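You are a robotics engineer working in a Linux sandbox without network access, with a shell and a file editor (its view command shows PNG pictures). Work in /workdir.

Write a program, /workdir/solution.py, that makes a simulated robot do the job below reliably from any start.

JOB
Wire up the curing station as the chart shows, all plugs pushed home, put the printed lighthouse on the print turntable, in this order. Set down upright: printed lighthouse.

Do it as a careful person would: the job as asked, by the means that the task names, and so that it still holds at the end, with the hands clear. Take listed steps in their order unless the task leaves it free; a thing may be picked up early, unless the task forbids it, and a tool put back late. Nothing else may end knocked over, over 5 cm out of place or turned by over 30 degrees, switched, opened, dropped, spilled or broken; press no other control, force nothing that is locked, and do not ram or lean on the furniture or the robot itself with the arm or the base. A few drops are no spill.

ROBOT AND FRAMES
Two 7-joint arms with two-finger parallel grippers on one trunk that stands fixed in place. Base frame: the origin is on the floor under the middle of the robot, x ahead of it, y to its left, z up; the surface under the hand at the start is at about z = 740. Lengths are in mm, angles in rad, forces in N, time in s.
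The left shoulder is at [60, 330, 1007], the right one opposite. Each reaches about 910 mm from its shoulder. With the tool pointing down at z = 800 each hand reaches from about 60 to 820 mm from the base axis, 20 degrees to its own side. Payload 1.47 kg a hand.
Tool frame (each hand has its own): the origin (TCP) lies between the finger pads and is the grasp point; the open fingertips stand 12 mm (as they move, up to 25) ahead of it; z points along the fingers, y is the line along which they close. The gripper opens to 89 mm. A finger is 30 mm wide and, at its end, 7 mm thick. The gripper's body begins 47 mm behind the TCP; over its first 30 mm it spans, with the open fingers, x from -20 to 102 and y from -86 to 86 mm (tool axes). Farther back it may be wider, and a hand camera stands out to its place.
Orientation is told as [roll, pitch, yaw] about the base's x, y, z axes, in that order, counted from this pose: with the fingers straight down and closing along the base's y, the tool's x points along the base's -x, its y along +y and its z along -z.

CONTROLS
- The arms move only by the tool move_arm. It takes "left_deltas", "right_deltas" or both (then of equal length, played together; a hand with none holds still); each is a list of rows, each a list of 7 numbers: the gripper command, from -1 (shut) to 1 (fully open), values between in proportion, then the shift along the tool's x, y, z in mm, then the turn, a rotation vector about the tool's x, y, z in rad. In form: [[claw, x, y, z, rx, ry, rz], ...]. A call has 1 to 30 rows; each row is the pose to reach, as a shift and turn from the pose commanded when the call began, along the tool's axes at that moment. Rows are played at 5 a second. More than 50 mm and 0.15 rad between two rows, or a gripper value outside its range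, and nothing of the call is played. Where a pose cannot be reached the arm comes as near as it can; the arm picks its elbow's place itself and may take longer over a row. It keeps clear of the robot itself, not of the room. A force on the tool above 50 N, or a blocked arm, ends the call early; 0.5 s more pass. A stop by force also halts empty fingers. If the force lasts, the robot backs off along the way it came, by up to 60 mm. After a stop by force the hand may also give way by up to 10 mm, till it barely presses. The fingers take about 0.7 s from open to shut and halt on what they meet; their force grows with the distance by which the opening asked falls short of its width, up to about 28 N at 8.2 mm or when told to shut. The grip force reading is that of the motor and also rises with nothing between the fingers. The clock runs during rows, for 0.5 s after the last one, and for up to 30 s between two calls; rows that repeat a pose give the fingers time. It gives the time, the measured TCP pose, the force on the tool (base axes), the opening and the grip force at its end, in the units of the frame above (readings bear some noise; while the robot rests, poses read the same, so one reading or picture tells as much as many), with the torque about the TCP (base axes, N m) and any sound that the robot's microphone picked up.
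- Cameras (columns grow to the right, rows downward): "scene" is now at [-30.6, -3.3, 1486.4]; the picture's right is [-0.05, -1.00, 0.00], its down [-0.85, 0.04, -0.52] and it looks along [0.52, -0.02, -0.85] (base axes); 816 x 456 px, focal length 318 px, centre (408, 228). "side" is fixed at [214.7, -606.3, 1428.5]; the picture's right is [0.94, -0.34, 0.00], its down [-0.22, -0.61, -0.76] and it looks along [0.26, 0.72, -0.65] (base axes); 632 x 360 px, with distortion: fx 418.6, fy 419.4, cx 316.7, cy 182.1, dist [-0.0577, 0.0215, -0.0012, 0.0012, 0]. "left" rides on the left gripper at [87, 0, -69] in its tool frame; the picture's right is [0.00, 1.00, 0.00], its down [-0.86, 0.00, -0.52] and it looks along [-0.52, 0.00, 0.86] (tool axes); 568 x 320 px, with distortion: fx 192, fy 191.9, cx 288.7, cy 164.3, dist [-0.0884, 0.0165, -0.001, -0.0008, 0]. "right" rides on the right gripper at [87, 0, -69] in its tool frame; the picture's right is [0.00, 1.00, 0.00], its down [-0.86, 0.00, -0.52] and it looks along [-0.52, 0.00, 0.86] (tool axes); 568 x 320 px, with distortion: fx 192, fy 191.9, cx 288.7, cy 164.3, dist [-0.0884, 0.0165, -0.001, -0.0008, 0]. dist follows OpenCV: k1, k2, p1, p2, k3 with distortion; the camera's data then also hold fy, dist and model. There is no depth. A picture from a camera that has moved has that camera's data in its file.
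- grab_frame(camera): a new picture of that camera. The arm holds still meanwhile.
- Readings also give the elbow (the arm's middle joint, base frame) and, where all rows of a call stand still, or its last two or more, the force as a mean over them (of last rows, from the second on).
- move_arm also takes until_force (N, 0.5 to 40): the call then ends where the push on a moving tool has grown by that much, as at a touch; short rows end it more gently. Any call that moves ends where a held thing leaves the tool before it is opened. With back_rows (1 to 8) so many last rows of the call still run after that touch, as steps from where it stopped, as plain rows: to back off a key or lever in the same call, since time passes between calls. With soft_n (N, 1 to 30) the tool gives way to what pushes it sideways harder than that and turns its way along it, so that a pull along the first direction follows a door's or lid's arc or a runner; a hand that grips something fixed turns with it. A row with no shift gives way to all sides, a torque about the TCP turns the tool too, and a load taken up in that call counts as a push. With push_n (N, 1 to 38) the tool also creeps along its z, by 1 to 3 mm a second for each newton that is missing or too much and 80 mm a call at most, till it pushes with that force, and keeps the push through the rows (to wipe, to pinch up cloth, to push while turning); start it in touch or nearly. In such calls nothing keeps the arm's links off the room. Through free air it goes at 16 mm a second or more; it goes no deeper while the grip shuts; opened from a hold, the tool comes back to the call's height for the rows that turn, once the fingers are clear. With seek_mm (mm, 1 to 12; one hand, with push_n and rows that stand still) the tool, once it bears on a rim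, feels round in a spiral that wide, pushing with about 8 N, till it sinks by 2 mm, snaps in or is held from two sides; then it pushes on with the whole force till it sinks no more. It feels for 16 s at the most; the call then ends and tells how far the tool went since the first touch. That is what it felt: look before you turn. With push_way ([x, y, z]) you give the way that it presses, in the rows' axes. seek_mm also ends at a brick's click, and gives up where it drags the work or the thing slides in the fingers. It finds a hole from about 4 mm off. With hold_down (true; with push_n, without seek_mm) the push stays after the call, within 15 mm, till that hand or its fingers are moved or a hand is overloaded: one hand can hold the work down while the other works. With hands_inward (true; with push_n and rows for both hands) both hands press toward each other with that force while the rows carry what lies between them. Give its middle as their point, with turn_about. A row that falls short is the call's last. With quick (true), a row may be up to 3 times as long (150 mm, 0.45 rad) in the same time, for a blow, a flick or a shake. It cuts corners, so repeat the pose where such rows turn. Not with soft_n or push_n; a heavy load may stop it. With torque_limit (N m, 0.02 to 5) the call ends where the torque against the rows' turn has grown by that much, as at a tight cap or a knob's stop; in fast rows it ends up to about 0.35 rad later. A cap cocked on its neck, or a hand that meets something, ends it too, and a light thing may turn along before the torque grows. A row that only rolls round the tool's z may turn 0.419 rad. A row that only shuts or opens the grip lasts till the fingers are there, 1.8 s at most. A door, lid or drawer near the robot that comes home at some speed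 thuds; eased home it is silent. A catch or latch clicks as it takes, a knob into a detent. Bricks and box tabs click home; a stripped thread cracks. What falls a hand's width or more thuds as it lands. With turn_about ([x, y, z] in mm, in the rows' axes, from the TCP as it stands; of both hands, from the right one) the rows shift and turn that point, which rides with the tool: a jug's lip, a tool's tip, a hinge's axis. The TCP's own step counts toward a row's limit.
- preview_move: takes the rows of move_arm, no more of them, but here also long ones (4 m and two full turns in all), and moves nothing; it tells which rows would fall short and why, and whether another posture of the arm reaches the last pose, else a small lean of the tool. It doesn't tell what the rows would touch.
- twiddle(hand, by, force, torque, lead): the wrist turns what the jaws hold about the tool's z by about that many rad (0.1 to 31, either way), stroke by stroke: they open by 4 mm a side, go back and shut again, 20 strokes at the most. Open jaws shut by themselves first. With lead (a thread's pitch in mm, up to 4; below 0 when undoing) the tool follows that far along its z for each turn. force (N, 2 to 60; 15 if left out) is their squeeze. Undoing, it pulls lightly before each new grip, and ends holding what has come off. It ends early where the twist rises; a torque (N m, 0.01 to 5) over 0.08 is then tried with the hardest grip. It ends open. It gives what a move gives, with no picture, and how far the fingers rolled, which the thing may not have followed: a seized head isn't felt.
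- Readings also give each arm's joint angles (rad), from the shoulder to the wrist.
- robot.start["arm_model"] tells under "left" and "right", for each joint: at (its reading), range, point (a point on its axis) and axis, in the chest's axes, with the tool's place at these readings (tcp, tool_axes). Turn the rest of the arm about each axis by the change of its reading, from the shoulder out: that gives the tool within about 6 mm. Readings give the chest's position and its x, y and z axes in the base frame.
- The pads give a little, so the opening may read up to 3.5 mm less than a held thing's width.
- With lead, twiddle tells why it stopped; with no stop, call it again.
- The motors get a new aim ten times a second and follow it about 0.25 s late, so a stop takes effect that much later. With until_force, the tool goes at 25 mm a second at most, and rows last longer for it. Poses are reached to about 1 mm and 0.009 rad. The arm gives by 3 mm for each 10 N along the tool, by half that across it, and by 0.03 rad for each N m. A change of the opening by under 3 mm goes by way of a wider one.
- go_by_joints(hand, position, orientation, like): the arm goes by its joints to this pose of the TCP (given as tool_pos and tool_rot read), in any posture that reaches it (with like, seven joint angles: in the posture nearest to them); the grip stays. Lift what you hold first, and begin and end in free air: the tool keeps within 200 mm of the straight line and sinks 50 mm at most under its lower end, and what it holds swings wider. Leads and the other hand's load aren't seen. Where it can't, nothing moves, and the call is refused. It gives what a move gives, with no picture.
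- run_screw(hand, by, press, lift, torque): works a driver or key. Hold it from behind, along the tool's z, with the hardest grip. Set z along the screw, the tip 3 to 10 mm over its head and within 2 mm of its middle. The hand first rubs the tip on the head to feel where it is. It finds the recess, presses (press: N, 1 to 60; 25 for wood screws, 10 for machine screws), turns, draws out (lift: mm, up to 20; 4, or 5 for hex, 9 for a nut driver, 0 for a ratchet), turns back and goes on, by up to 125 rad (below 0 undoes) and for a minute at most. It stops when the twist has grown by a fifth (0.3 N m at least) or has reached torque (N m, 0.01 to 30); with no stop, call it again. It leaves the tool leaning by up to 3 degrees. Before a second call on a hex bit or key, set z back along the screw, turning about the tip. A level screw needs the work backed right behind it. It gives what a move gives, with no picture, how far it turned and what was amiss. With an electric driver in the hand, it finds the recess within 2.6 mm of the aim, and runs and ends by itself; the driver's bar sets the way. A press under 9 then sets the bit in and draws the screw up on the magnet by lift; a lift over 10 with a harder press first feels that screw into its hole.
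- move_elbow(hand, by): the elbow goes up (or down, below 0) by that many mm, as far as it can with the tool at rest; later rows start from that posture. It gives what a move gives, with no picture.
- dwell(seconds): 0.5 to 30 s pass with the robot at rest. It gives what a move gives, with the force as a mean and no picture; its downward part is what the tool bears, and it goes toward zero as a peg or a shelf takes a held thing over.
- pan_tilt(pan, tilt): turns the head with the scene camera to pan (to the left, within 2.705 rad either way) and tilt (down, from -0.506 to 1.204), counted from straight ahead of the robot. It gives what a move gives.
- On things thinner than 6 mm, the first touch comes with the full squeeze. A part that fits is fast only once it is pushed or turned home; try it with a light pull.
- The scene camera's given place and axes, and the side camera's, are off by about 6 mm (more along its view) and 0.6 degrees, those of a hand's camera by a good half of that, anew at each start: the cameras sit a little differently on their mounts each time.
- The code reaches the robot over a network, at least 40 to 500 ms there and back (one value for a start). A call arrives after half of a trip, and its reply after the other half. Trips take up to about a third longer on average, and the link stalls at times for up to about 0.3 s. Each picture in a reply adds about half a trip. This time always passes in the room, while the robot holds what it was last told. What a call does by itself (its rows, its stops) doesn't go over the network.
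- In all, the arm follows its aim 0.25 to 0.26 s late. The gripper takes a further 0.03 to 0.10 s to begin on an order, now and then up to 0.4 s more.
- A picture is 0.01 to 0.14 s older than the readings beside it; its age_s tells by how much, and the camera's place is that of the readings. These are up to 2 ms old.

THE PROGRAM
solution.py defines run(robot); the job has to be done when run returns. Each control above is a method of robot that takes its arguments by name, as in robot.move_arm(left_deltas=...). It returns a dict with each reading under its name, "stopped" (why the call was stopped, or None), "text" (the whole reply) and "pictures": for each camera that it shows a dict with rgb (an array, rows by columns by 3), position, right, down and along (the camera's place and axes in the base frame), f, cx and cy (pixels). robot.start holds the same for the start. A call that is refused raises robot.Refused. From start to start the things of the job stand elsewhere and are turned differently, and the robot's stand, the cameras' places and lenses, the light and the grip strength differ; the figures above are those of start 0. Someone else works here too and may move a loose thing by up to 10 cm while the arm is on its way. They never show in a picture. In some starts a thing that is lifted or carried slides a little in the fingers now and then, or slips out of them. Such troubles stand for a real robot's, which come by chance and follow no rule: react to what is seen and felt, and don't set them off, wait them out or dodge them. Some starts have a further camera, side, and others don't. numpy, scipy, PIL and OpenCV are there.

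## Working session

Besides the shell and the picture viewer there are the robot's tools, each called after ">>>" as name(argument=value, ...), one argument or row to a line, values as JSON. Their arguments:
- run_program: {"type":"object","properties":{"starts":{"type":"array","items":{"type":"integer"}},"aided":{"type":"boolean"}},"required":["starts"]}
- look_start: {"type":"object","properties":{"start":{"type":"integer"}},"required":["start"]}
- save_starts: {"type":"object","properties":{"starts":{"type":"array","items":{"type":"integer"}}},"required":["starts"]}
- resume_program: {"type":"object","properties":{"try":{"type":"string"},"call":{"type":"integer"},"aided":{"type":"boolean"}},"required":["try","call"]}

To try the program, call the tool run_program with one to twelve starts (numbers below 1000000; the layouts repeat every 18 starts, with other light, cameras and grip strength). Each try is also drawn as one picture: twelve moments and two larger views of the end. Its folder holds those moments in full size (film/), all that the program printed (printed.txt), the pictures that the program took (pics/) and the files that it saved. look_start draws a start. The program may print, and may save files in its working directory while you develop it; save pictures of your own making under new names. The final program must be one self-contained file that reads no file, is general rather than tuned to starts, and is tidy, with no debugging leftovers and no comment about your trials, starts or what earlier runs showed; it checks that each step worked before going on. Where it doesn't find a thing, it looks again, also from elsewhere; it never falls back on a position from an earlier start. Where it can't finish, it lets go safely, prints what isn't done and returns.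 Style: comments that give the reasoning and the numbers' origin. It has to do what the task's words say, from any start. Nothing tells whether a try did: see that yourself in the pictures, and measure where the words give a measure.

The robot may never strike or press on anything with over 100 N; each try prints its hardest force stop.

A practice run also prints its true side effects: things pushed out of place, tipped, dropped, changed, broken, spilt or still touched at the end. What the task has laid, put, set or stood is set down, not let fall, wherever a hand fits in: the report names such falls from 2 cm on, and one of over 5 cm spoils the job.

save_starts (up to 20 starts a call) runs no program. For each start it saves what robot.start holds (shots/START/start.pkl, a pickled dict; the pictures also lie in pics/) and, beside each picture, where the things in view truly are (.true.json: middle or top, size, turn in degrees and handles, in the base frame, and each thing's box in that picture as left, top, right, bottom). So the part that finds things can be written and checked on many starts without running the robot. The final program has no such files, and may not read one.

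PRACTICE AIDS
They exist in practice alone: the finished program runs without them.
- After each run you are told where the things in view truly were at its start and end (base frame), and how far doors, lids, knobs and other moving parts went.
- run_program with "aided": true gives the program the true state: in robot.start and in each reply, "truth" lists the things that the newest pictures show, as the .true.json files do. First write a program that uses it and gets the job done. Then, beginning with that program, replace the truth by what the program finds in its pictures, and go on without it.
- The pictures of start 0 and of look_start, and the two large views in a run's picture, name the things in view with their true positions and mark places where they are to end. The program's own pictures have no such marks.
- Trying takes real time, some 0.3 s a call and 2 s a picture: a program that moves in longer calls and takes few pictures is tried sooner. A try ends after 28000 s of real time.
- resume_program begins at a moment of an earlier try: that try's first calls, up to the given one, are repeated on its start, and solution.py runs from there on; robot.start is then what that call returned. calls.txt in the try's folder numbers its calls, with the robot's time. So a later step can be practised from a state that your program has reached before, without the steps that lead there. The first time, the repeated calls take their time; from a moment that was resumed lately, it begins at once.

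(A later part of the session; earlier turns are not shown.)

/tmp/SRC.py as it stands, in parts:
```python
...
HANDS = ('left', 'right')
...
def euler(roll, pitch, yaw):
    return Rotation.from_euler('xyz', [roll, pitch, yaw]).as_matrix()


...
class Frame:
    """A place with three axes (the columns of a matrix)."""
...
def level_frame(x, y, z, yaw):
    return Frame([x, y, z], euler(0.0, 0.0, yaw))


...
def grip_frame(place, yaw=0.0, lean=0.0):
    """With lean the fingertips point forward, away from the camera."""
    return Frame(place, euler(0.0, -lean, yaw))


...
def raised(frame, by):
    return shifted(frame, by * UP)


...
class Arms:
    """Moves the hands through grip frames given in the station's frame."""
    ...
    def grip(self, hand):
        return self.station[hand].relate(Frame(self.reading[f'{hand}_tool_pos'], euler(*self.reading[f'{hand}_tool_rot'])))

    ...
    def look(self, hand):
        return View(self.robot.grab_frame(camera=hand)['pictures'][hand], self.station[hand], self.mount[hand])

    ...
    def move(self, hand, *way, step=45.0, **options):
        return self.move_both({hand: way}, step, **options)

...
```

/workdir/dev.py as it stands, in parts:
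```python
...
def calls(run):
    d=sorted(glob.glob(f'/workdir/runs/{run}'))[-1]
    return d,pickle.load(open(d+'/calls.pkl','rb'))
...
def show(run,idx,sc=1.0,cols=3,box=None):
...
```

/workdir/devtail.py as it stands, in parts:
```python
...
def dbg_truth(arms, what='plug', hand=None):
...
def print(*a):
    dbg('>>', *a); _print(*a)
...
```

```bash
cd /workdir; cat src/f_grasp.py src/g_arms.py src/i_tower.py
```

```text
# ---------------------------------------------------------------- planning a grasp
# A grip frame has its origin at the TCP; unturned, the fingers point down, close along y, and the
# hand camera is behind (-x).  The narrowly opened fingertips end this far below the TCP.
FINGER_LENGTH, FINGER_HALF_WIDTH, FINGER_THICKNESS = 24.7, 15.0, 7.0
TIPS_BEHIND = 5.0           # of a plug's middle, so that its nose stands 3 mm out of the fingers
DEEP, SHALLOW = 1.4, 4.8    # fingertips over the bench; the second clears a 3.6 mm cable
PLUG_OPENING = 24.0
# The hand bulges 46 mm forward above the fingers, so it leans back while it plugs in: a little to
# miss the fan, which stands 25 mm behind the fronts, and more for the lamp's panel, flush with them.
LEAN, LAMP_LEAN, LAMP_Y = 0.12, 0.35, DEVICE_Y[3]

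# The fingers come down at the entry and close at the grip; covered: a cable lies over the nose.
Grasp = namedtuple('Grasp', 'cost opening entry grip covered')


def lean_at(y):
    return LAMP_LEAN if y == LAMP_Y else LEAN


def grip_frame(place, yaw=0.0, lean=0.0):
    """With lean the fingertips point forward, away from the camera."""
    return Frame(place, euler(0.0, -lean, yaw))


def shifted(frame, by):
    return Frame(frame.place + by, frame.axes)


def raised(frame, by):
    return shifted(frame, by * UP)


def at_height(frame, z):
    return raised(frame, z - frame.place[2])


def tip_drop(lean):
    """How far the fingers' lowest corner lies under the TCP."""
    return FINGER_LENGTH * np.cos(lean) + FINGER_HALF_WIDTH * abs(np.sin(lean))


def plug_grip(plug, lean):
    """The grip that takes in nearly the whole height of a plug's body."""
    return plug.carry(grip_frame([-TIPS_BEHIND - FINGER_LENGTH * np.sin(lean), 0.0,
                                  DEEP - PLUG_HALF_WIDTH + tip_drop(lean)], 0.0, lean))


def grip_for(target, held):
    """The grip frame that brings a thing, held as given, to the target frame."""
    return target.carry(held.relate(Frame()))


def clears_station(grip):
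    """Whether fingers, knuckles, body and camera stay off the boxes and what stands on them."""
    points = [[x, side * y, z] for side in (-1, 1) for x, y, z in (
        (15, 21, -25), (-15, 21, -25), (18, 36, 20), (-18, 36, 20), (20, 55, 47), (-20, 55, 47),
        (25, 65, 77), (-25, 65, 77), (46, 15, 85), (40, 45, 110), (-102, 45, 47), (-110, 45, 80))]
    x, y, z = grip.outer(points).T
    # The boxes are 70 high, knob and plates 82, fan and lamp 165.
    boxes = (np.abs(y) < 350) & ((x > -2) & (z < 72) | (x > 12) & (z < 84))
    tall = (x > 22) & (np.abs(y - 170) < 55) | (x > 0) & (np.abs(y + 315) < 40)
    return not np.any(boxes | tall & (z < 165))


class Surroundings:
    """What lies round a plug, mapped along and across it: flat on the bench, and raised."""
    STEP = 1.5
    ALONG, ACROSS = np.arange(-90.0, 90.1, STEP), np.arange(-30.0, 30.1, STEP)

    def __init__(self, views, plug):
        self.plug = plug
        ground = level_frame(*plug.place[:2], max(plug.place[2] - PLUG_HALF_WIDTH, 0.0), plug.yaw)
        layers = [agreed(views, COLOURS, ground.outer(grid(z * UP, AHEAD, self.ALONG, LEFT, self.ACROSS)), plug).max(0)
                  for z in np.arange(2.0, 45.0, 3.0)]
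        self.low, self.high = (ndimage.uniform_filter(np.max(part, 0), 2) for part in (layers[:2], layers[2:]))

    def grasp(self, lean, backwards=False):
        """The best way for the fingers to get round the plug.

        They come down where nothing raised lies under them and slide along the plug, which pushes a
        cable that lies over it out of the way.  They pass over cables that are flat on the bench.
        """
        way = -1 if backwards else 1
        low, high = self.low[::way, ::way], self.high[::way, ::way]
        covered = high[(self.ALONG > 0) & (self.ALONG < 30)][:, np.abs(self.ACROSS) < 14].max() > 0.3
        # The footprint of a fingertip, with 1 to 2 mm to spare all round.
        size = round((2 * FINGER_HALF_WIDTH + 4) / self.STEP), round((FINGER_THICKNESS + 1) / self.STEP)
        low, high = ndimage.maximum_filter(low, size), ndimage.maximum_filter(high, size)
        tilt = way * np.clip(self.plug.rise, -0.2, 0.2)
        grip = plug_grip(Frame(self.plug.place, euler(0.0, -tilt, self.plug.yaw + np.pi * backwards)), lean)

        def under_fingers(layer, slide, aside, opening):
            across = aside + np.array([-0.5, 0.5]) * (opening + FINGER_THICKNESS)
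            return float(layer[np.searchsorted(self.ALONG + self.STEP / 2, slide - TIPS_BEHIND),
                               np.searchsorted(self.ACROSS + self.STEP / 2, across)].max())

        def frame_at(slide, aside, tips):
            frame = shifted(grip, euler(0.0, 0.0, grip.yaw) @ [slide, aside, 0.0])
            return at_height(frame, max(grip.place[2], tips + tip_drop(grip.rise)))

        best = Grasp(np.inf, PLUG_OPENING, grip, grip, covered)
        for slide in np.arange(-60.0, 55.0, 3.0):
            end = np.clip(slide, -6.0, 0.0)
            if not (clears_station(frame_at(slide, 0.0, DEEP)) and clears_station(frame_at(end, 0.0, DEEP))):
                continue
            for opening, aside in ((PLUG_OPENING, 0.0), (20.0, 0.0), (PLUG_OPENING, -2.5), (PLUG_OPENING, 2.5)):
                blocked = np.clip(under_fingers(high, slide, aside, opening) - 0.2, 0, 0.3) / 0.3
                flat = slide == end and max(under_fingers(low, slide, aside, opening), blocked) < 0.25
                tips = DEEP if flat else SHALLOW
                # Steeply leaning fingers that are also shallow would hold little more than an edge.
                cost = (4.0 * blocked + abs(slide) / 60 + 0.6 * (slide != end) + 0.1 * (aside != 0 or opening < PLUG_OPENING)
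                        + 1.5 * (lean > LEAN and not flat))
                if cost < best.cost:
                    best = Grasp(cost, opening, frame_at(slide, aside, tips), frame_at(end, 0.0, tips),
                                 covered or (slide < end and blocked < 0.3))
        return best


# ---------------------------------------------------------------- the arms
TRAVEL_Z = 140.0            # TCP height at which the fingers pass over everything on the bench


class Arms:
    """Moves the hands through grip frames given in the station's frame."""

    def __init__(self, robot):
        self.robot, self.reading = robot, robot.start
        self.station = {hand: Frame() for hand in HANDS}
        self.mount = {hand: np.zeros(6) for hand in HANDS}
        self.opening = {hand: self.gap(hand) for hand in HANDS}
        self.heard = ''

    def grip(self, hand):
        return self.station[hand].relate(Frame(self.reading[f'{hand}_tool_pos'], euler(*self.reading[f'{hand}_tool_rot'])))

    def gap(self, hand):
        return self.reading[f'{hand}_finger_gap']

    def look(self, hand):
        return View(self.robot.grab_frame(camera=hand)['pictures'][hand], self.station[hand], self.mount[hand])

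    def from_shoulder(self, hand, places):
        """The level way from the hand's shoulder to the places."""
        return (self.station[hand].outer(places) - [60.0, 330.0 * SIDE[hand], 0.0])[..., :2]

    def stretch(self, hand, places):
        """The arm reaches about 725 mm from its shoulder with the tool down."""
        return np.linalg.norm(self.from_shoulder(hand, places), axis=-1)

    def parked(self, hand):
        """High beside the robot: out of the other arm's way and of the scene camera's sight."""
        return self.station[hand].relate(Frame([330.0, 400.0 * SIDE[hand], 1050.0]))

    def rise(self, hand):
        """The way straight up to the height of travel."""
        here = self.grip(hand)
        return [at_height(here, TRAVEL_Z)] if here.place[2] < TRAVEL_Z - 10 else []

    def alone(self, hand, way):
        """The ways of both hands: one rises and goes its way, the other gets out of it."""
        other = HANDS[1 - HANDS.index(hand)]
        return {hand: self.rise(hand) + list(way), other: self.rise(other) + [self.parked(other)]}

    def _between(self, hand, way, step, turn):
        """Frames from the present one along the way, at most step and turn apart."""
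        def coordinates(frame):
            roll, pitch, yaw = Rotation.from_matrix(frame.axes).as_euler('xyz')
            # The wrist turns far outward but little inward, so yaw is counted accordingly.
            return np.array([*frame.place, roll, pitch, SIDE[hand] * (wrap(SIDE[hand] * yaw - 1.3) + 1.3)])

        corners = [coordinates(frame) for frame in [self.grip(hand)] + list(way)]
        frames = []
        for start, end in zip(corners, corners[1:]):
            count = int(max(norm(end[:3] - start[:3]) / step, np.abs(end[3:] - start[3:]).sum() / turn)) + 1
            frames += [Frame(at[:3], euler(*at[3:])) for at in np.linspace(start, end, count + 1)[1:]]
        return frames

    def _rows(self, hand, start, frames):
        claw = float(np.clip(self.opening[hand] / 44.5 - 1, -1, 1))
        steps = [start.relate(frame) for frame in frames]
        return [[claw, *(TOOL_DOWN @ step.place).tolist(),
                 *(TOOL_DOWN @ Rotation.from_matrix(step.axes).as_rotvec()).tolist()] for step in steps]

    def _paths(self, ways, step, turn):
        paths = {hand: self._between(hand, way, step, turn) for hand, way in ways.items()}
        length = max(map(len, paths.values()))
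        return {hand: path + path[-1:] * (length - len(path)) for hand, path in paths.items()}

    def _play(self, starts, paths, **options):
        """One call of move_arm; returns why it was stopped, if it was."""
        try:
            self.reading = self.robot.move_arm(**options, **{
                f'{hand}_deltas': self._rows(hand, starts[hand], path) for hand, path in paths.items()})
        except self.robot.Refused as refusal:
            raise Trouble(f'a move was refused ({refusal})')
        self.heard += self.reading.get('heard') or ''
        dbg_move(self, paths, options)  #dbg
        return self.reading['stopped']

    def reaches(self, ways):
        paths = self._paths(ways, 400.0, 0.8)
        try:
            reply = self.robot.preview_move(**{f'{hand}_deltas': self._rows(hand, self.grip(hand), path[:30])
                                               for hand, path in paths.items()})
        except self.robot.Refused:
            return False
        dbg('   preview', {k: v for k, v in reply.items() if 'short' in k} or reply['text'][:60])  #dbg
        return not any('fall short' in key for key in reply)

    def move_both(self, ways, step=45.0, **options):
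        """Plays the ways; tells whether the touch that until_force asks for ended them."""
        paths = self._paths(ways, step, 0.13)
        if step > 10.0:         # after quick rows the arm needs one more to settle
            paths = {hand: path + path[-1:] for hand, path in paths.items()}
        starts = {hand: self.grip(hand) for hand in ways}
        while any(paths.values()):
            stopped = self._play(starts, {hand: path[:30] for hand, path in paths.items()}, **options)
            if stopped and 'as much as was asked' in stopped:
                return True
            if stopped:
                raise Trouble(stopped)
            starts = {hand: path[:30][-1] for hand, path in paths.items()}
            paths = {hand: path[30:] for hand, path in paths.items()}
        if not options and any(norm(self.grip(hand).place - way[-1].place) > 12.0 for hand, way in ways.items()):
            raise Trouble('an arm fell short of its goal')
        return False

    def move(self, hand, *way, step=45.0, **options):
        return self.move_both({hand: way}, step, **options)

    def move_alone(self, hand, *way):
        self.move_both(self.alone(hand, way))

    def set_fingers(self, hand, opening):
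        self.opening[hand] = opening
        self.move(hand, self.grip(hand), step=1.0)

    def seek(self, hand):
        """Feels for a hole ahead and pushes into it; the caller judges by the outcome."""
        here = self.grip(hand)
        self._play({hand: here}, {hand: [here]}, push_n=20.0, seek_mm=5.0, push_way=(TOOL_DOWN @ here.axes[0]).tolist())

    def ease(self, hand):
        """Takes a lasting forward push off, or the hand would spring ahead as the fingers open."""
        for _ in range(4):
            force = (self.reading[f'{hand}_wrist_force'] @ self.station[hand].axes)[0]
            if force > -4.0:
                return
            self.move(hand, shifted(self.grip(hand), force / 2.6 * AHEAD), step=10.0)   # it gives 1 mm for 2.2 N


class Lighthouse:
    TURNTABLE = np.array([42.5, -170.0, 76.0])      # the middle of its plate
    GALLERY = 41.0                                  # height of the grip: the widest part, 26 mm
    OPENING = 48.0
    ASIDE = 360.0                                   # no lead gets farther left than this
    # Views of the bench, left part first: hand, TCP x and y.
    VANTAGES = (('left', -175, 280), ('left', -175, 40), ('right', -175, -220), ('left', -230, 380),
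                ('left', -100, 300), ('right', -230, -40), ('right', -100, -300))

    def __init__(self, arms):
        self.arms = arms

    def find(self):
        """Looks along the bench; returns the lighthouse's frame and the view that shows it."""
        for hand, x, y in self.VANTAGES:
            self.arms.opening[hand] = 0.0
            self.arms.move_alone(hand, grip_frame([x, y, 185.0]))
            view = self.arms.look(hand)
            tower = find_tower([view])
            dbg_truth(self.arms, 'lighthouse')  #dbg
            if tower is not None:
                return tower, view
        raise Trouble('the lighthouse is not in sight')

    def bare_spot(self, view, x, y):
        """The place near x, y with the most room around it."""
        points = bench_level(0.0)
        score = np.minimum(room_on_bench([view]), 60.0) - np.linalg.norm((points - [x, y, 0.0]) * [0.15, 0.8, 0], axis=2)
        return points[np.unravel_index(score.argmax(), score.shape)]

    def grips(self, hand, base, lean):
        """Grips round the gallery of a lighthouse that stands at base, the easiest first."""
        toward = self.arms.from_shoulder(hand, base)
        ahead = np.arctan2(toward[1], toward[0]) if lean > 0.2 else 0.0
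        grips = [grip_frame(base + (self.GALLERY + 4.0) * UP, ahead + SIDE[hand] * turn, lean) for turn in (0, 0.5, -0.5, 1.0)]
        return [grip for grip in grips if clears_station(grip)]

    def plan(self, tower, goal):
        """Hand, grip and grip at the goal; a leaning hand reaches farther."""
        for lean in (LEAN, 0.3, 0.5, 0.65):
            for hand in sorted(HANDS, key=lambda hand: self.arms.stretch(hand, tower.place)):
                if max(self.arms.stretch(hand, tower.place), self.arms.stretch(hand, goal)) > 730 + 247 * np.sin(lean):
                    continue
                for grip, end in itertools.product(self.grips(hand, tower.place, lean)[:2], self.grips(hand, goal, lean)[:2]):
                    way = [raised(grip, 90.0), grip, raised(grip, 90.0), raised(end, 30.0), raised(end, -12.0)]
                    if self.arms.reaches(self.arms.alone(hand, way)):
                        return hand, grip, end
        return None

    def carry(self, tower, hand, grip, end):
        """Takes the standing lighthouse and sets it down by touch."""
        arms = self.arms
        held = grip.relate(tower)
        arms.opening[hand] = self.OPENING
        arms.move_alone(hand, at_height(grip, TRAVEL_Z), raised(grip, 55.0))
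        for _ in range(2):      # from above, and again with the fingers round it
            view = arms.look(hand)
            now = fit_shape([view], 'purple', TOWER, tower, (0, 10, 10, 0, 0, 0), (12.0, 4.0))
            dbg('   tower', now, round(likeness([view], 'purple', TOWER, now), 2))  #dbg
            if likeness([view], 'purple', TOWER, now) < 0.6 or norm(now.place - tower.place) > 15.0:
                raise Trouble('the lighthouse is no longer where it was')
            grip, tower = Frame(grip.place + now.place - tower.place, grip.axes), now
            if arms.move(hand, at_height(grip, arms.grip(hand).place[2]), grip, step=5.0, until_force=3.0):
                raise Trouble('the fingers met something beside the lighthouse')
        arms.set_fingers(hand, 0.0)
        if not 17.0 < arms.gap(hand) < 31.0:
            raise Trouble('the fingers did not close on the lighthouse')
        # It goes just over the plugs, and rises only before the boxes: a fall is then a short one.
        low = grip.place[2] + 22.0
        way = [at_height(grip, low), at_height(end, low)]
        if end.place[0] > 0:
            front = [at_height(Frame([min(frame.place[0], -150.0), *frame.place[1:]], frame.axes), low + 15.0) for frame in way]
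            way = [way[0], *front, at_height(front[1], end.place[2] + 20.0), raised(end, 20.0)]
        arms.move(hand, *way, step=18.0)
        dbg_truth(self.arms, 'lighthouse', hand); arms.look(hand); dbg_truth(self.arms, 'lighthouse', hand)  #dbg
        if not arms.move(hand, raised(end, 8.0), raised(end, -8.0), step=2.0, until_force=2.5):
            raise Trouble('the lighthouse met nothing to stand on')
        arms.set_fingers(hand, self.OPENING)
        here = arms.grip(hand)
        arms.move(hand, raised(here, 55.0), step=15.0)
        view = arms.look(hand)
        goal = Frame([*end.carry(held).place[:2], end.carry(held).place[2]], UPRIGHT)
        now = fit_shape([view], 'purple', TOWER, goal, (0, 10, 10, 0, 0, 0))
        dbg('   tower set', now, round(likeness([view], 'purple', TOWER, now), 2)); dbg_truth(self.arms, 'lighthouse')  #dbg
        if likeness([view], 'purple', TOWER, now) < 0.62 or norm(now.place - goal.place) > 14.0:
            raise Trouble('the lighthouse does not stand where it was set down')

    def let_go(self):
        for hand in HANDS:
            here = self.arms.grip(hand)
            try:
                if self.arms.opening[hand] == 0.0 and self.arms.gap(hand) > 10.0:
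                    self.arms.move(hand, at_height(here, self.GALLERY - 5.0), step=4.0, until_force=2.5)
                if here.place[2] < TRAVEL_Z + 20:
                    self.arms.set_fingers(hand, self.OPENING)
                    self.arms.move(hand, raised(self.arms.grip(hand), 55.0), step=15.0)
            except Trouble as trouble:
                print(f'While letting go: {trouble}.')

    def bring(self, onto_turntable):
        """Stands the lighthouse on the turntable, or else aside, where no lead can sweep it over."""
        for _ in range(8):
            try:
                tower, view = self.find()
                if tower.rise < 1.0:
                    raise Trouble('the lighthouse lies on its side')
                if not onto_turntable and tower.place[1] > self.ASIDE:
                    return
                goal = self.TURNTABLE if onto_turntable else self.bare_spot(view, -200.0, self.ASIDE + 28.0)
                plan = self.plan(tower, goal)
                if plan:
                    return self.carry(tower, *plan)
                # Neither arm reaches both places, so it changes hands by way of the bench.
                plan = self.plan(tower, self.bare_spot(view, -260.0, 0.0))
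                if plan:
                    self.carry(tower, *plan)
            except Trouble as trouble:
                print(f'Trying anew: {trouble}.')
                self.let_go()
        raise Trouble('the lighthouse could not be moved')


def run(robot):
    arms = Arms(robot)
    try:
        wiring, lighthouse = Wiring(arms, get_bearings(arms)), Lighthouse(arms)
        lighthouse.bring(onto_turntable=False)
        wiring.run()
        lighthouse.bring(onto_turntable=True)
        arms.move_both({hand: arms.rise(hand) + [arms.parked(hand)] for hand in HANDS})
        print('Done.')
    except Trouble as trouble:
        print(f'Giving up: {trouble}.')
```

```bash
cd /workdir; cat devtail.py dev.py brief.py build.py e1.py; ls runs; ls v | head -50
```

```text
# ================= development only
import pickle as _pickle, time as _time, traceback as _tb
Frame.__repr__ = lambda f: '(%.1f %.1f %.1f y%.0f r%.0f)' % (*f.place, np.degrees(f.yaw), np.degrees(f.rise))
Wiring.ROUNDS = 18
STATE = {'truth': None, 'lines': []}
def dbg(*a):
    line = ' '.join(str(x) for x in a)
    STATE['lines'].append(line)
    if STATE.get('live'):
        with open('dbg.txt', 'a') as f: f.write(line + '\n')
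def dbg_move(arms, ways, options):
    r = arms.reading
    h = list(ways)[0]
    dbg('     #%d t%.0f' % (STATE.get('calls', 0), r['clock']), h[0], 'to', ways[h][-1], '->', arms.grip(h), 'F', r[h + '_wrist_force'], 'gap', r[h + '_finger_gap'],
        {k: v for k, v in options.items() if k != 'push_way'} or '', (r['stopped'] or '')[:75].replace('the force on the tool changed by as much as was ask', 'TOUCH'),
        {k: v for k, v in r.items() if not k.startswith(('left_', 'right_', 'chest', 'head', 'text', 'truth', 'pictures', 'clock', 'stopped', 'left joints', 'right joints', 'stops'))} or '')
def true_frame(t):
    s = STATE['station']
    if 'plug' in t['name']:
        return s.relate(Frame(t['centre'], euler(0, np.radians(t['tilt'] - 90), np.radians(t['yaw'] + 90))))
    return s.relate(Frame(t['centre'], euler(0, np.radians(t['tilt'] - 90), np.radians(t['yaw']))))
def dbg_truth(arms, what='plug', hand=None):
    if not STATE['truth']: return
    STATE.setdefault('station', arms.station['right'])
    out = []
    for t in STATE['truth']:
        if what in t['name'] and 'lead' not in t['name'] and ('plug' in t['name'] or what == 'lighthouse'):
            f = true_frame(t)
            if hand:
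                f = arms.grip(hand).relate(f)
                if norm(f.place) > 50: continue
            out.append(t['name'][0] + repr(f))
    dbg('      TRUE', *out)
class _Proxy:
    def __init__(s, robot):
        s._r = robot; s.start = robot.start; s.Refused = robot.Refused; s.log = [('start', {}, robot.start)]
    def save(s):
        slim = [(n, kw, {k: ({c: {a: b for a, b in q.items() if a != 'rgb'} for c, q in v.items()} if k == 'pictures' else v) for k, v in r.items()}) for n, kw, r in s.log]
        _pickle.dump(slim, open('calls.pkl', 'wb'))
    def __getattr__(s, name):
        def call(**kw):
            STATE['calls'] = STATE.get('calls', 0) + 1
            r = getattr(s._r, name)(**kw)
            if name == 'grab_frame':
                old = STATE['truth'] if s.log[-1][0] == 'grab_frame' and STATE['truth'] else []
                STATE['truth'] = r.get('truth') and r['truth'] + [t for t in old if all(t['name'] != u['name'] or t.get('centre') != u.get('centre') for u in r['truth'])]
                dbg('     #%d PIC' % STATE['calls'], kw['camera'])
            s.log.append((name, kw, r))
            if name == 'grab_frame' or STATE['calls'] % 10 == 0 or 'cannot go on' in str(r.get('stopped')): s.save()
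            return r
        return call
_run, _print = run, print
def print(*a):
    dbg('>>', *a); _print(*a)
def run(robot):
    STATE['live'] = True
    p = _Proxy(robot); t0 = _time.process_time()
    try:
        _run(p)
    except Exception:
        dbg(_tb.format_exc()); _print(_tb.format_exc()[-900:])
    finally:
        _print('cpu %.0f s, calls %d' % (_time.process_time() - t0, len(p.log)))
        p.save()
import glob,pickle,json,time,os,sys
_src=''.join(open(f).read() for f in sorted(glob.glob('/workdir/src/*.py')))+open('/workdir/devtail.py').read()
open('/tmp/SRC.py','w').write(_src); exec(compile(_src,'/tmp/SRC.py','exec')); print=_print
np.set_printoptions(suppress=True,precision=2,linewidth=170)
from mont import mont
def ld(n): return pickle.load(open(sorted(glob.glob(f'/workdir/runs/{n}'))[-1]+'/log.pkl','rb'))
def outline(view,shape,frame,im,sc,off=(0,0),col=(0,255,255)):
    for part in shape.parts:
        c=view.project(frame.outer(part)); h=cv2.convexHull(c.astype(np.float32)).reshape(-1,2)
        cv2.polylines(im,[np.round(((h-off)+.5)*sc*16-8).astype(np.int32)],True,col,1,cv2.LINE_AA,4)
def crop(view,shape,frame,half=40,sc=4,others=()):
    c=np.round(view.project(frame.place)).astype(int)-half
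    big=cv2.copyMakeBorder(view.rgb[:,:,::-1],400,400,400,400,0)
    c=np.clip(c,-390,[800,600])
    im=cv2.resize(big[c[1]+400:c[1]+400+2*half,c[0]+400:c[0]+400+2*half],None,fx=sc,fy=sc,interpolation=cv2.INTER_CUBIC)
    for o in others: outline(view,shape,o,im,sc,c,(255,0,255))
    outline(view,shape,frame,im,sc,c); return np.ascontiguousarray(im[::-1,::-1])
def calls(run):
    d=sorted(glob.glob(f'/workdir/runs/{run}'))[-1]
    return d,pickle.load(open(d+'/calls.pkl','rb'))
def picture(d,C,i):
    (cam,p),=C[i][2]['pictures'].items()
    files=sorted((f for f in glob.glob(f'{d}/pics/*.png') if not os.path.basename(f).startswith('000')),key=lambda f:int(os.path.basename(f).split('_')[0]))
    order=[k for k,c in enumerate(C) if k and c[2].get('pictures')]
    f=files[len(files)-len(order)+order.index(i)]; assert cam in f,(f,cam)
    return cam,dict(p,rgb=cv2.imread(f)[:,:,::-1].copy())
def show(run,idx,sc=1.0,cols=3,box=None):
    d,C=calls(run); ims=[]
    for i in idx:
        cam,p=picture(d,C,i); im=p['rgb'][:,:,::-1]
        if cam in HANDS: im=im[::-1,::-1]
        if box: im=im[box[1]:box[3],box[0]:box[2]]
        im=cv2.resize(im,None,fx=sc,fy=sc,interpolation=cv2.INTER_CUBIC); cv2.putText(im,f'{i}{cam[0]}',(5,20),0,.7,(255,0,255),2); ims.append(im)
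    cv2.imwrite('/workdir/v/s.png',mont(ims,cols))
import sys,re,glob
# python3 brief.py RUN [from [to]]  -- steps with call numbers
d=sorted(glob.glob(f'/workdir/runs/{sys.argv[1]}'))[-1]
lo,hi=(list(map(int,sys.argv[2:]))+[0,99999][len(sys.argv)-2:])
n=0; prev=''
for l in open(d+'/dbg.txt').read().splitlines():
    m=re.match(r'\s+#(\d+)',l)
    if m:
        n=int(m.group(1))
        if lo<=n<=hi and ('thud' in l or 'above 50' in l or 'exceed' in l): print(l.strip()[:200])
        continue
    if not lo<=n<=hi: continue
    if l.startswith('      TRUE'):
        if prev.startswith('SURVEY'):
            print('   T',re.sub(r'\.\d','',l[11:]).replace(' r0)',')').replace(' r-0)',')'))
    elif l.startswith(('STEP','>>','SURVEY','   home','   grasp','   SEEK','   seat','   tower')) or 'Error' in l: print(n,re.sub(r'\.0\b','',l)[:170])
    prev=l
import glob,sys,re
src=''.join(open(f).read() for f in sorted(glob.glob('/workdir/src/*.py')))
if len(sys.argv)>2: src+=open(sys.argv[2]).read()
if sys.argv[1]=='dev': src+=open('/workdir/devtail.py').read()
else: src=''.join(l for l in src.splitlines(True) if not l.rstrip().endswith('#dbg'))
compile(src,'solution.py','exec')
open('/workdir/solution.py','w').write(src); print(len(src.splitlines()),'lines')

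def run(robot):
    arms = Arms(robot)
    for h in HANDS: arms.station[h] = level_frame(583.5, -35, 740, 0); arms.opening[h] = 0.0
    here = arms.grip('left'); print(here)
    watch = Frame([-170, -210, 190], euler(0, -0.75, 1.35))
    for lean in (0.6, 0.8, 1.0, 1.2):
        print(lean, arms.reaches({'left': [grip_frame([*here.place[:2], 120], here.yaw, lean)]}))
    arms.move('right', watch)
    def pics():
        arms.look('left'); arms.look('right')
    arms.move('left', raised(here, 15), grip_frame([*here.place[:2], 75], here.yaw, 0.5), step=12.); pics()
    arms.move('left', grip_frame([*here.place[:2], 120], here.yaw, 0.9), step=12.); pics()
    arms.move('left', grip_frame([here.place[0] - 40, here.place[1], 200], here.yaw, 0.12), step=12., until_force=4.); pics()
    arms.move('left', grip_frame([here.place[0] - 40, here.place[1], 300], here.yaw, 0.12), step=12., until_force=4.); pics()
002_start0
003_start0
004_start0
005_start0
005_start7
006_start0
006_start7
006_start9
007_start1
007_start11
008_start1
005_start0.png
005_start7.png
a.png
m0.png
m1.png
m2.png
s.png
z.png
```

```bash
cd /workdir; cat lay.py; ls shots/1 shots/1/pics; cat mont.py; ls runs/007_start1 runs/007_start1/film | head -40
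```

```text
from dev import *
ims=[]
for s in range(18):
    T={}
    for f in sorted(glob.glob(f'shots/{s}/pics/*.true.json')):
        for t in json.load(open(f))['things']:
            T[(t['name'],tuple(t.get('centre',t.get('top'))))]=t
    st=pickle.load(open(f'shots/{s}/start.pkl','rb'))
    tt=[t for k,t in T.items() if k[0]=='print turntable']
    if not tt: print(s,'no tt'); continue
    tt=tt[0]['top']; xs=tt[0]-42.5; yc=tt[1]+170
    k=1.75
    P=grid([xs,yc,747],[1,0,0],np.arange(60,-380,-k),[0,1,0],np.arange(500,-420,-k))
    v=View(st['pictures']['scene']); im=v.at_points(v.rgb,P,how=cv2.INTER_CUBIC)[:,:,::-1].copy()
    cv2.putText(im,f'{s} xs{xs:.0f} yc{yc:.0f}',(5,20),0,.6,(255,0,255),2); ims.append(im)
cv2.imwrite('v/s.png',mont(ims,3))
shots/1:
pics
start.pkl

shots/1/pics:
000_left.json
000_left.png
000_left.true.json
000_right.json
000_right.png
000_right.true.json
000_scene.json
000_scene.png
000_scene.true.json
000_side.json
000_side.png
000_side.true.json
import cv2,numpy as np,sys
def mont(ims,cols):
    h=max(i.shape[0] for i in ims);w=max(i.shape[1] for i in ims)
    rows=(len(ims)+cols-1)//cols
    o=np.zeros((rows*h,cols*w,3),np.uint8)
    for k,i in enumerate(ims): o[k//cols*h:k//cols*h+i.shape[0],k%cols*w:k%cols*w+i.shape[1]]=i
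    return o
runs/007_start1:
calls.txt
film
film.png
pics
printed.txt
solution.py

runs/007_start1/film:
00_0s.png
01_19s.png
02_41s.png
03_65s.png
04_86s.png
05_103s.png
06_116s.png
07_139s.png
08_166s.png
09_200s.png
10_239s.png
11_283s.png
```

View /workdir/start0/pics/000_scene.png

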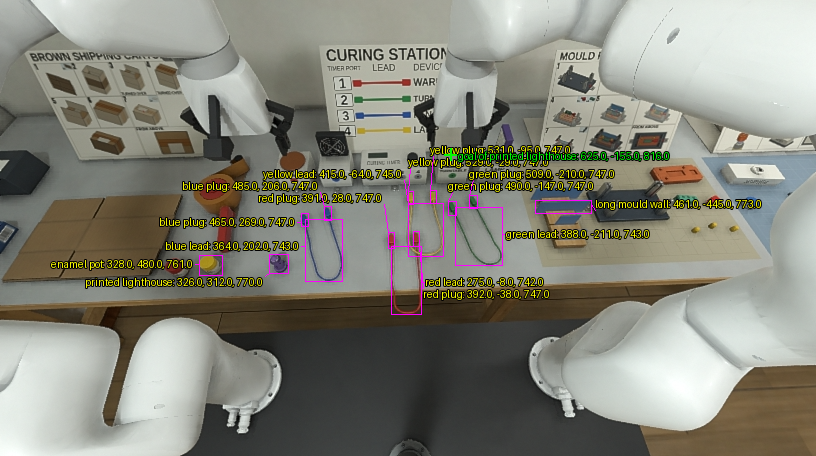

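```bash
cd /workdir; python3 lay.py; python3 -c "
import cv2; im=cv2.imread('v/s.png'); print(im.shape)"
```

```text
(1512, 1578, 3)
```

View /workdir/v/s.png

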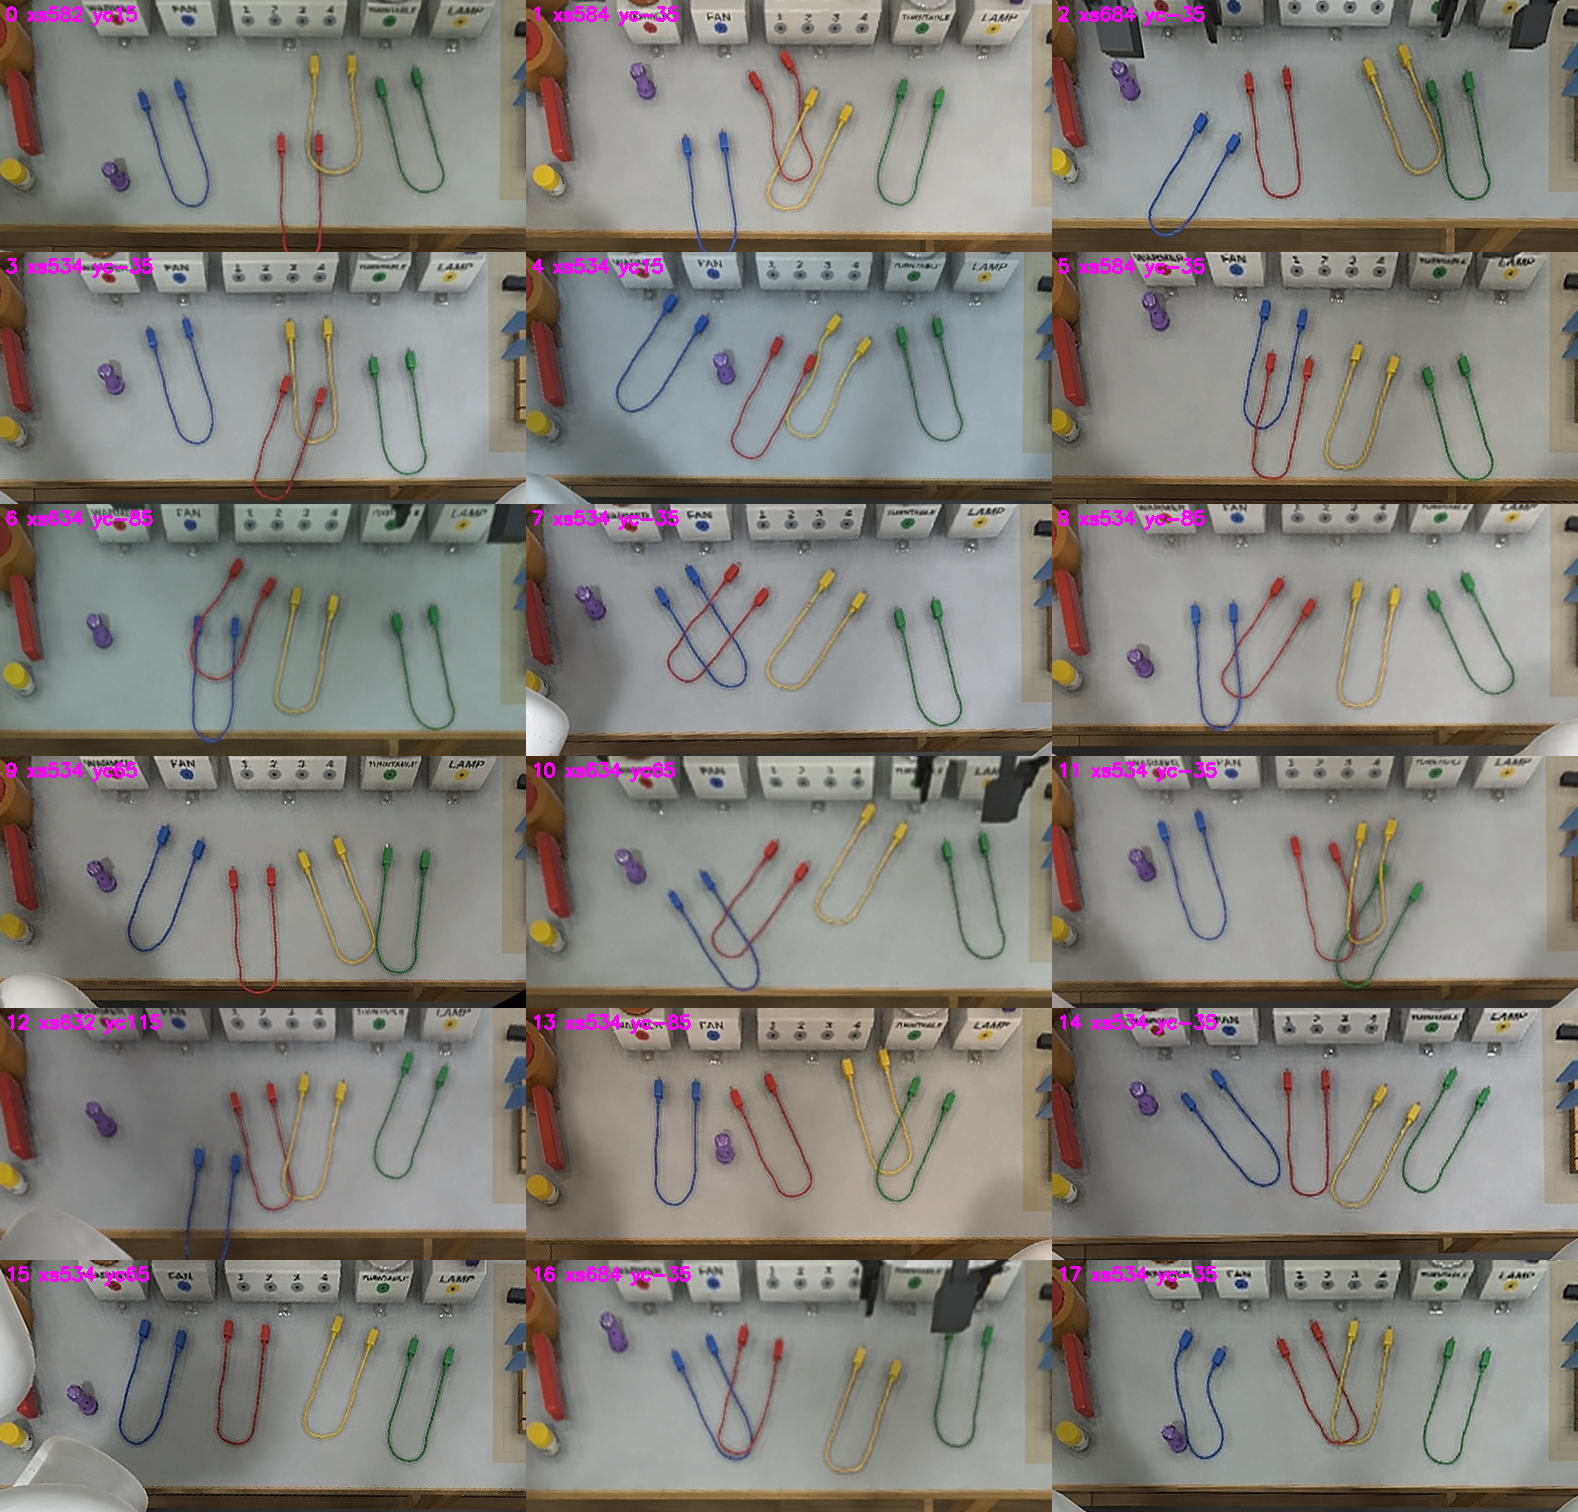

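```bash
cd /workdir; cat > e1.py <<'E'

def run(robot):
    arms = Arms(robot)
    for h in HANDS: arms.station[h] = level_frame(583.5, -35, 740, 0); arms.opening[h] = 0.0
    here = arms.grip('left'); print(here)
    watch = Frame([-250, -120, 150], euler(0, -0.55, 0.75))
    try: arms.move('right', watch)
    except Trouble as t: print(t)
    def pics():
        arms.look('right'); dbg_truth(arms)
    pics()
    x, y = here.place[:2]
    arms.move('left', raised(here, 15), grip_frame([x, y, 75], here.yaw, 0.5), step=12.); pics()
    arms.move('left', grip_frame([x, y, 120], here.yaw, 0.9), step=12.); pics(); arms.look('left')
    arms.move('left', grip_frame([x - 20, y, 180], here.yaw, 0.9), step=12., until_force=3.); pics()
    arms.move('left', grip_frame([x - 20, y, 230], here.yaw, 0.12), step=12., until_force=3.); pics()
    arms.move('left', grip_frame([x - 20, y, 290], here.yaw, 0.12), step=12., until_force=3.); pics()
    arms.move('left', grip_frame([x - 20, y, 350], here.yaw, 0.12), step=12., until_force=3.); pics()
    arms.move('left', grip_frame([x - 20, y, 430], here.yaw, 0.12), step=12., until_force=3.); pics()
E
python3 build.py dev e1.py
```

```text
1367 lines
```

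>>> resume_program(
  try="007_start1",
  call=178,
  aided=true,
)

```text
start 1: the program ran to its end; ended at 302 s after 17 calls; force stops 0; side effects: none; picture: runs/009_start1/film.png
truly, at the start (base frame, mm): red lead middle [423.0, 17.0, 744.0]; red plug middle [514.0, 78.0, 747.0], turned -57.0 degrees; red plug middle [549.0, 23.0, 747.0], turned -57.0 degrees; green lead middle [379.0, -183.0, 743.0]; green plug middle [500.0, -179.0, 747.0], turned -104.0 degrees; green plug middle [484.0, -243.0, 747.0], turned -104.0 degrees; blue lead middle [287.0, 150.0, 743.0]; blue plug middle [397.0, 198.0, 747.0], turned -82.0 degrees; blue plug middle [406.0, 133.0, 747.0], turned -82.0 degrees; yellow lead middle [364.0, -1.0, 743.0]; yellow plug middle [483.0, -20.0, 747.0], turned -115.0 degrees; yellow plug middle [455.0, -80.0, 747.0], turned -115.0 degrees; printed lighthouse middle [501.0, 272.0, 770.0], turned -73.0 degrees; print turntable top [626.0, -205.0, 816.0], turned -90.0 degrees; short mould wall middle [415.0, -495.0, 773.0], turned -90.0 degrees; long mould wall middle [461.0, -495.0, 773.0], turned -90.0 degrees
truly, at the end (base frame, mm): red lead middle [494.0, 111.0, 758.0]; red plug middle [569.0, 255.0, 776.0], turned -89.0 degrees; red plug middle [567.0, 34.0, 776.0], turned -90.0 degrees; green lead middle [461.0, -113.0, 758.0]; green plug middle [567.0, -13.0, 776.0], turned -88.0 degrees; green plug middle [567.0, -205.0, 776.0], turned -90.0 degrees; blue lead middle [432.0, 176.0, 751.0]; blue plug middle [569.0, 135.0, 776.0], turned -90.0 degrees; blue plug middle [444.0, 71.0, 747.0], turned -139.0 degrees; yellow lead middle [493.0, -156.0, 757.0]; yellow plug middle [535.0, 28.0, 750.0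], turned -65.0 degrees; yellow plug middle [569.0, -325.0, 776.0], turned -90.0 degrees; printed lighthouse middle [380.0, 354.0, 770.0], turned -73.0 degrees; print turntable top [626.0, -205.0, 816.0], turned -90.0 degrees; short mould wall middle [369.0, -495.0, 773.0], turned -90.0 degrees; short mould wall middle [415.0, -495.0, 773.0], turned -90.0 degrees
(-107.3 131.4 31.1 y2 r7)
cpu 0 s, calls 18
```

```bash
cd /workdir; ls runs/009_start1 runs/009_start1/pics | tail -22; cut -c1-220 runs/009_start1/dbg.txt; python3 -c "
from dev import *
d,C=calls('009_start1'); idx=[i for i,c in enumerate(C) if i and c[2].get('pictures')]; print(idx)
show('009_start1',idx,1.0,3)"
```

```text
printed.txt
solution.py

runs/009_start1/pics:
214_right.json
214_right.png
216_right.json
216_right.png
218_right.json
218_right.png
219_left.json
219_left.png
221_right.json
221_right.png
224_right.json
224_right.png
226_right.json
226_right.png
228_right.json
228_right.png
230_right.json
230_right.png
>> (-107.3 131.4 31.1 y2 r7)
     #1 t280 r to (-250.0 -120.0 150.0 y43 r32) -> (-250.3 -121.0 149.2 y43 r31) F [-0.2, -0.1, 0.0] gap 0.0   
     #2 PIC right
      TRUE r(-14.5 290.0 36.0 y1 r0) r(-16.5 69.0 36.0 y0 r-1) g(-16.5 22.0 36.0 y2 r1) g(-16.5 -170.0 36.0 y0 r-1) b(-14.5 170.0 36.0 y0 r1) b(-140.5 126.0 7.0 y-26 r0) y(-48.5 63.0 10.0 y25 r-1) y(-14.5 -290.0 36.0 y0 
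     #3 t282 l to (-107.3 131.4 75.0 y2 r29) -> (-107.1 132.0 75.2 y2 r29) F [0.5, -0.7, 0.6] gap 0.0   
     #4 PIC right
      TRUE r(-14.5 290.0 36.0 y1 r0) r(-16.5 69.0 36.0 y0 r-1) g(-16.5 22.0 36.0 y2 r1) g(-16.5 -170.0 36.0 y0 r-1) b(-14.5 170.0 36.0 y0 r1) b(-139.5 106.0 7.0 y-49 r0) y(-48.5 63.0 10.0 y25 r-1) y(-14.5 -290.0 36.0 y0 
     #5 t284 l to (-107.3 131.4 120.0 y2 r52) -> (-107.9 130.3 119.5 y2 r52) F [-0.4, -0.3, -0.6] gap 0.0   
     #6 PIC right
      TRUE r(-14.5 290.0 36.0 y1 r0) r(-16.5 69.0 36.0 y0 r-1) g(-16.5 22.0 36.0 y2 r1) g(-16.5 -170.0 36.0 y0 r-1) b(-14.5 170.0 36.0 y0 r0) b(-139.5 106.0 7.0 y-49 r0) y(-48.5 63.0 10.0 y25 r-1) y(-14.5 -290.0 36.0 y0 
     #7 PIC left
     #8 t288 l to (-127.3 131.4 180.0 y2 r52) -> (-126.7 133.0 179.7 y2 r52) F [-0.4, 0.4, 0.5] gap 0.0 {'until_force': 3.0}  
     #9 PIC right
      TRUE r(-14.5 290.0 36.0 y1 r0) r(-16.5 69.0 36.0 y0 r-1) g(-16.5 22.0 36.0 y2 r1) g(-16.5 -170.0 36.0 y0 r-1) b(-14.5 170.0 36.0 y0 r0) b(-139.5 106.0 7.0 y-49 r0) y(-48.5 63.0 10.0 y25 r-1) y(-14.5 -290.0 36.0 y0 
     #10 t291 l to (-127.3 131.4 230.0 y2 r7) -> (-127.9 130.5 231.1 y2 r7) F [0.0, -0.6, 0.0] gap 0.0 {'until_force': 3.0}  
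     #11 PIC right
      TRUE r(-14.5 290.0 36.0 y1 r0) r(-16.5 69.0 36.0 y0 r-1) g(-16.5 22.0 36.0 y2 r1) g(-16.5 -170.0 36.0 y0 r-1) b(-14.5 170.0 36.0 y0 r0) b(-139.5 106.0 7.0 y-49 r0) y(-48.5 63.0 10.0 y25 r-1) y(-14.5 -290.0 36.0 y0 
     #12 t294 l to (-127.3 131.4 290.0 y2 r7) -> (-127.1 131.8 289.5 y2 r7) F [0.3, 0.3, 0.5] gap 0.0 {'until_force': 3.0}  
     #13 PIC right
      TRUE r(-14.5 290.0 36.0 y1 r0) r(-16.5 69.0 36.0 y0 r-1) g(-16.5 22.0 36.0 y2 r1) g(-16.5 -170.0 36.0 y0 r-1) b(-14.5 170.0 36.0 y0 r0) b(-139.5 106.0 7.0 y-49 r0) y(-48.5 63.0 10.0 y25 r-1) y(-14.5 -290.0 36.0 y0 
     #14 t298 l to (-127.3 131.4 350.0 y2 r7) -> (-126.3 130.7 350.2 y2 r7) F [-0.3, -0.2, -0.3] gap 0.0 {'until_force': 3.0}  
     #15 PIC right
      TRUE r(-14.5 290.0 36.0 y1 r0) r(-16.5 69.0 36.0 y0 r-1) g(-16.5 22.0 36.0 y2 r1) g(-16.5 -170.0 36.0 y0 r-1) b(-14.5 170.0 36.0 y0 r0) b(-139.5 106.0 7.0 y-49 r0) y(-48.5 63.0 10.0 y25 r-1) y(-14.5 -290.0 36.0 y0 
     #16 t302 l to (-127.3 131.4 430.0 y2 r7) -> (-127.1 131.6 429.7 y2 r7) F [0.0, -0.3, 0.4] gap 0.0 {'until_force': 3.0}  
     #17 PIC right
      TRUE r(-14.5 290.0 36.0 y1 r0) r(-16.5 69.0 36.0 y0 r-1) g(-16.5 22.0 36.0 y2 r1) g(-16.5 -170.0 36.0 y0 r-1) b(-14.5 170.0 36.0 y0 r0) b(-139.5 106.0 7.0 y-49 r0) y(-48.5 63.0 10.0 y25 r-1) y(-14.5 -290.0 36.0 y0 
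[2, 4, 6, 7, 9, 11, 13, 15, 17]
```

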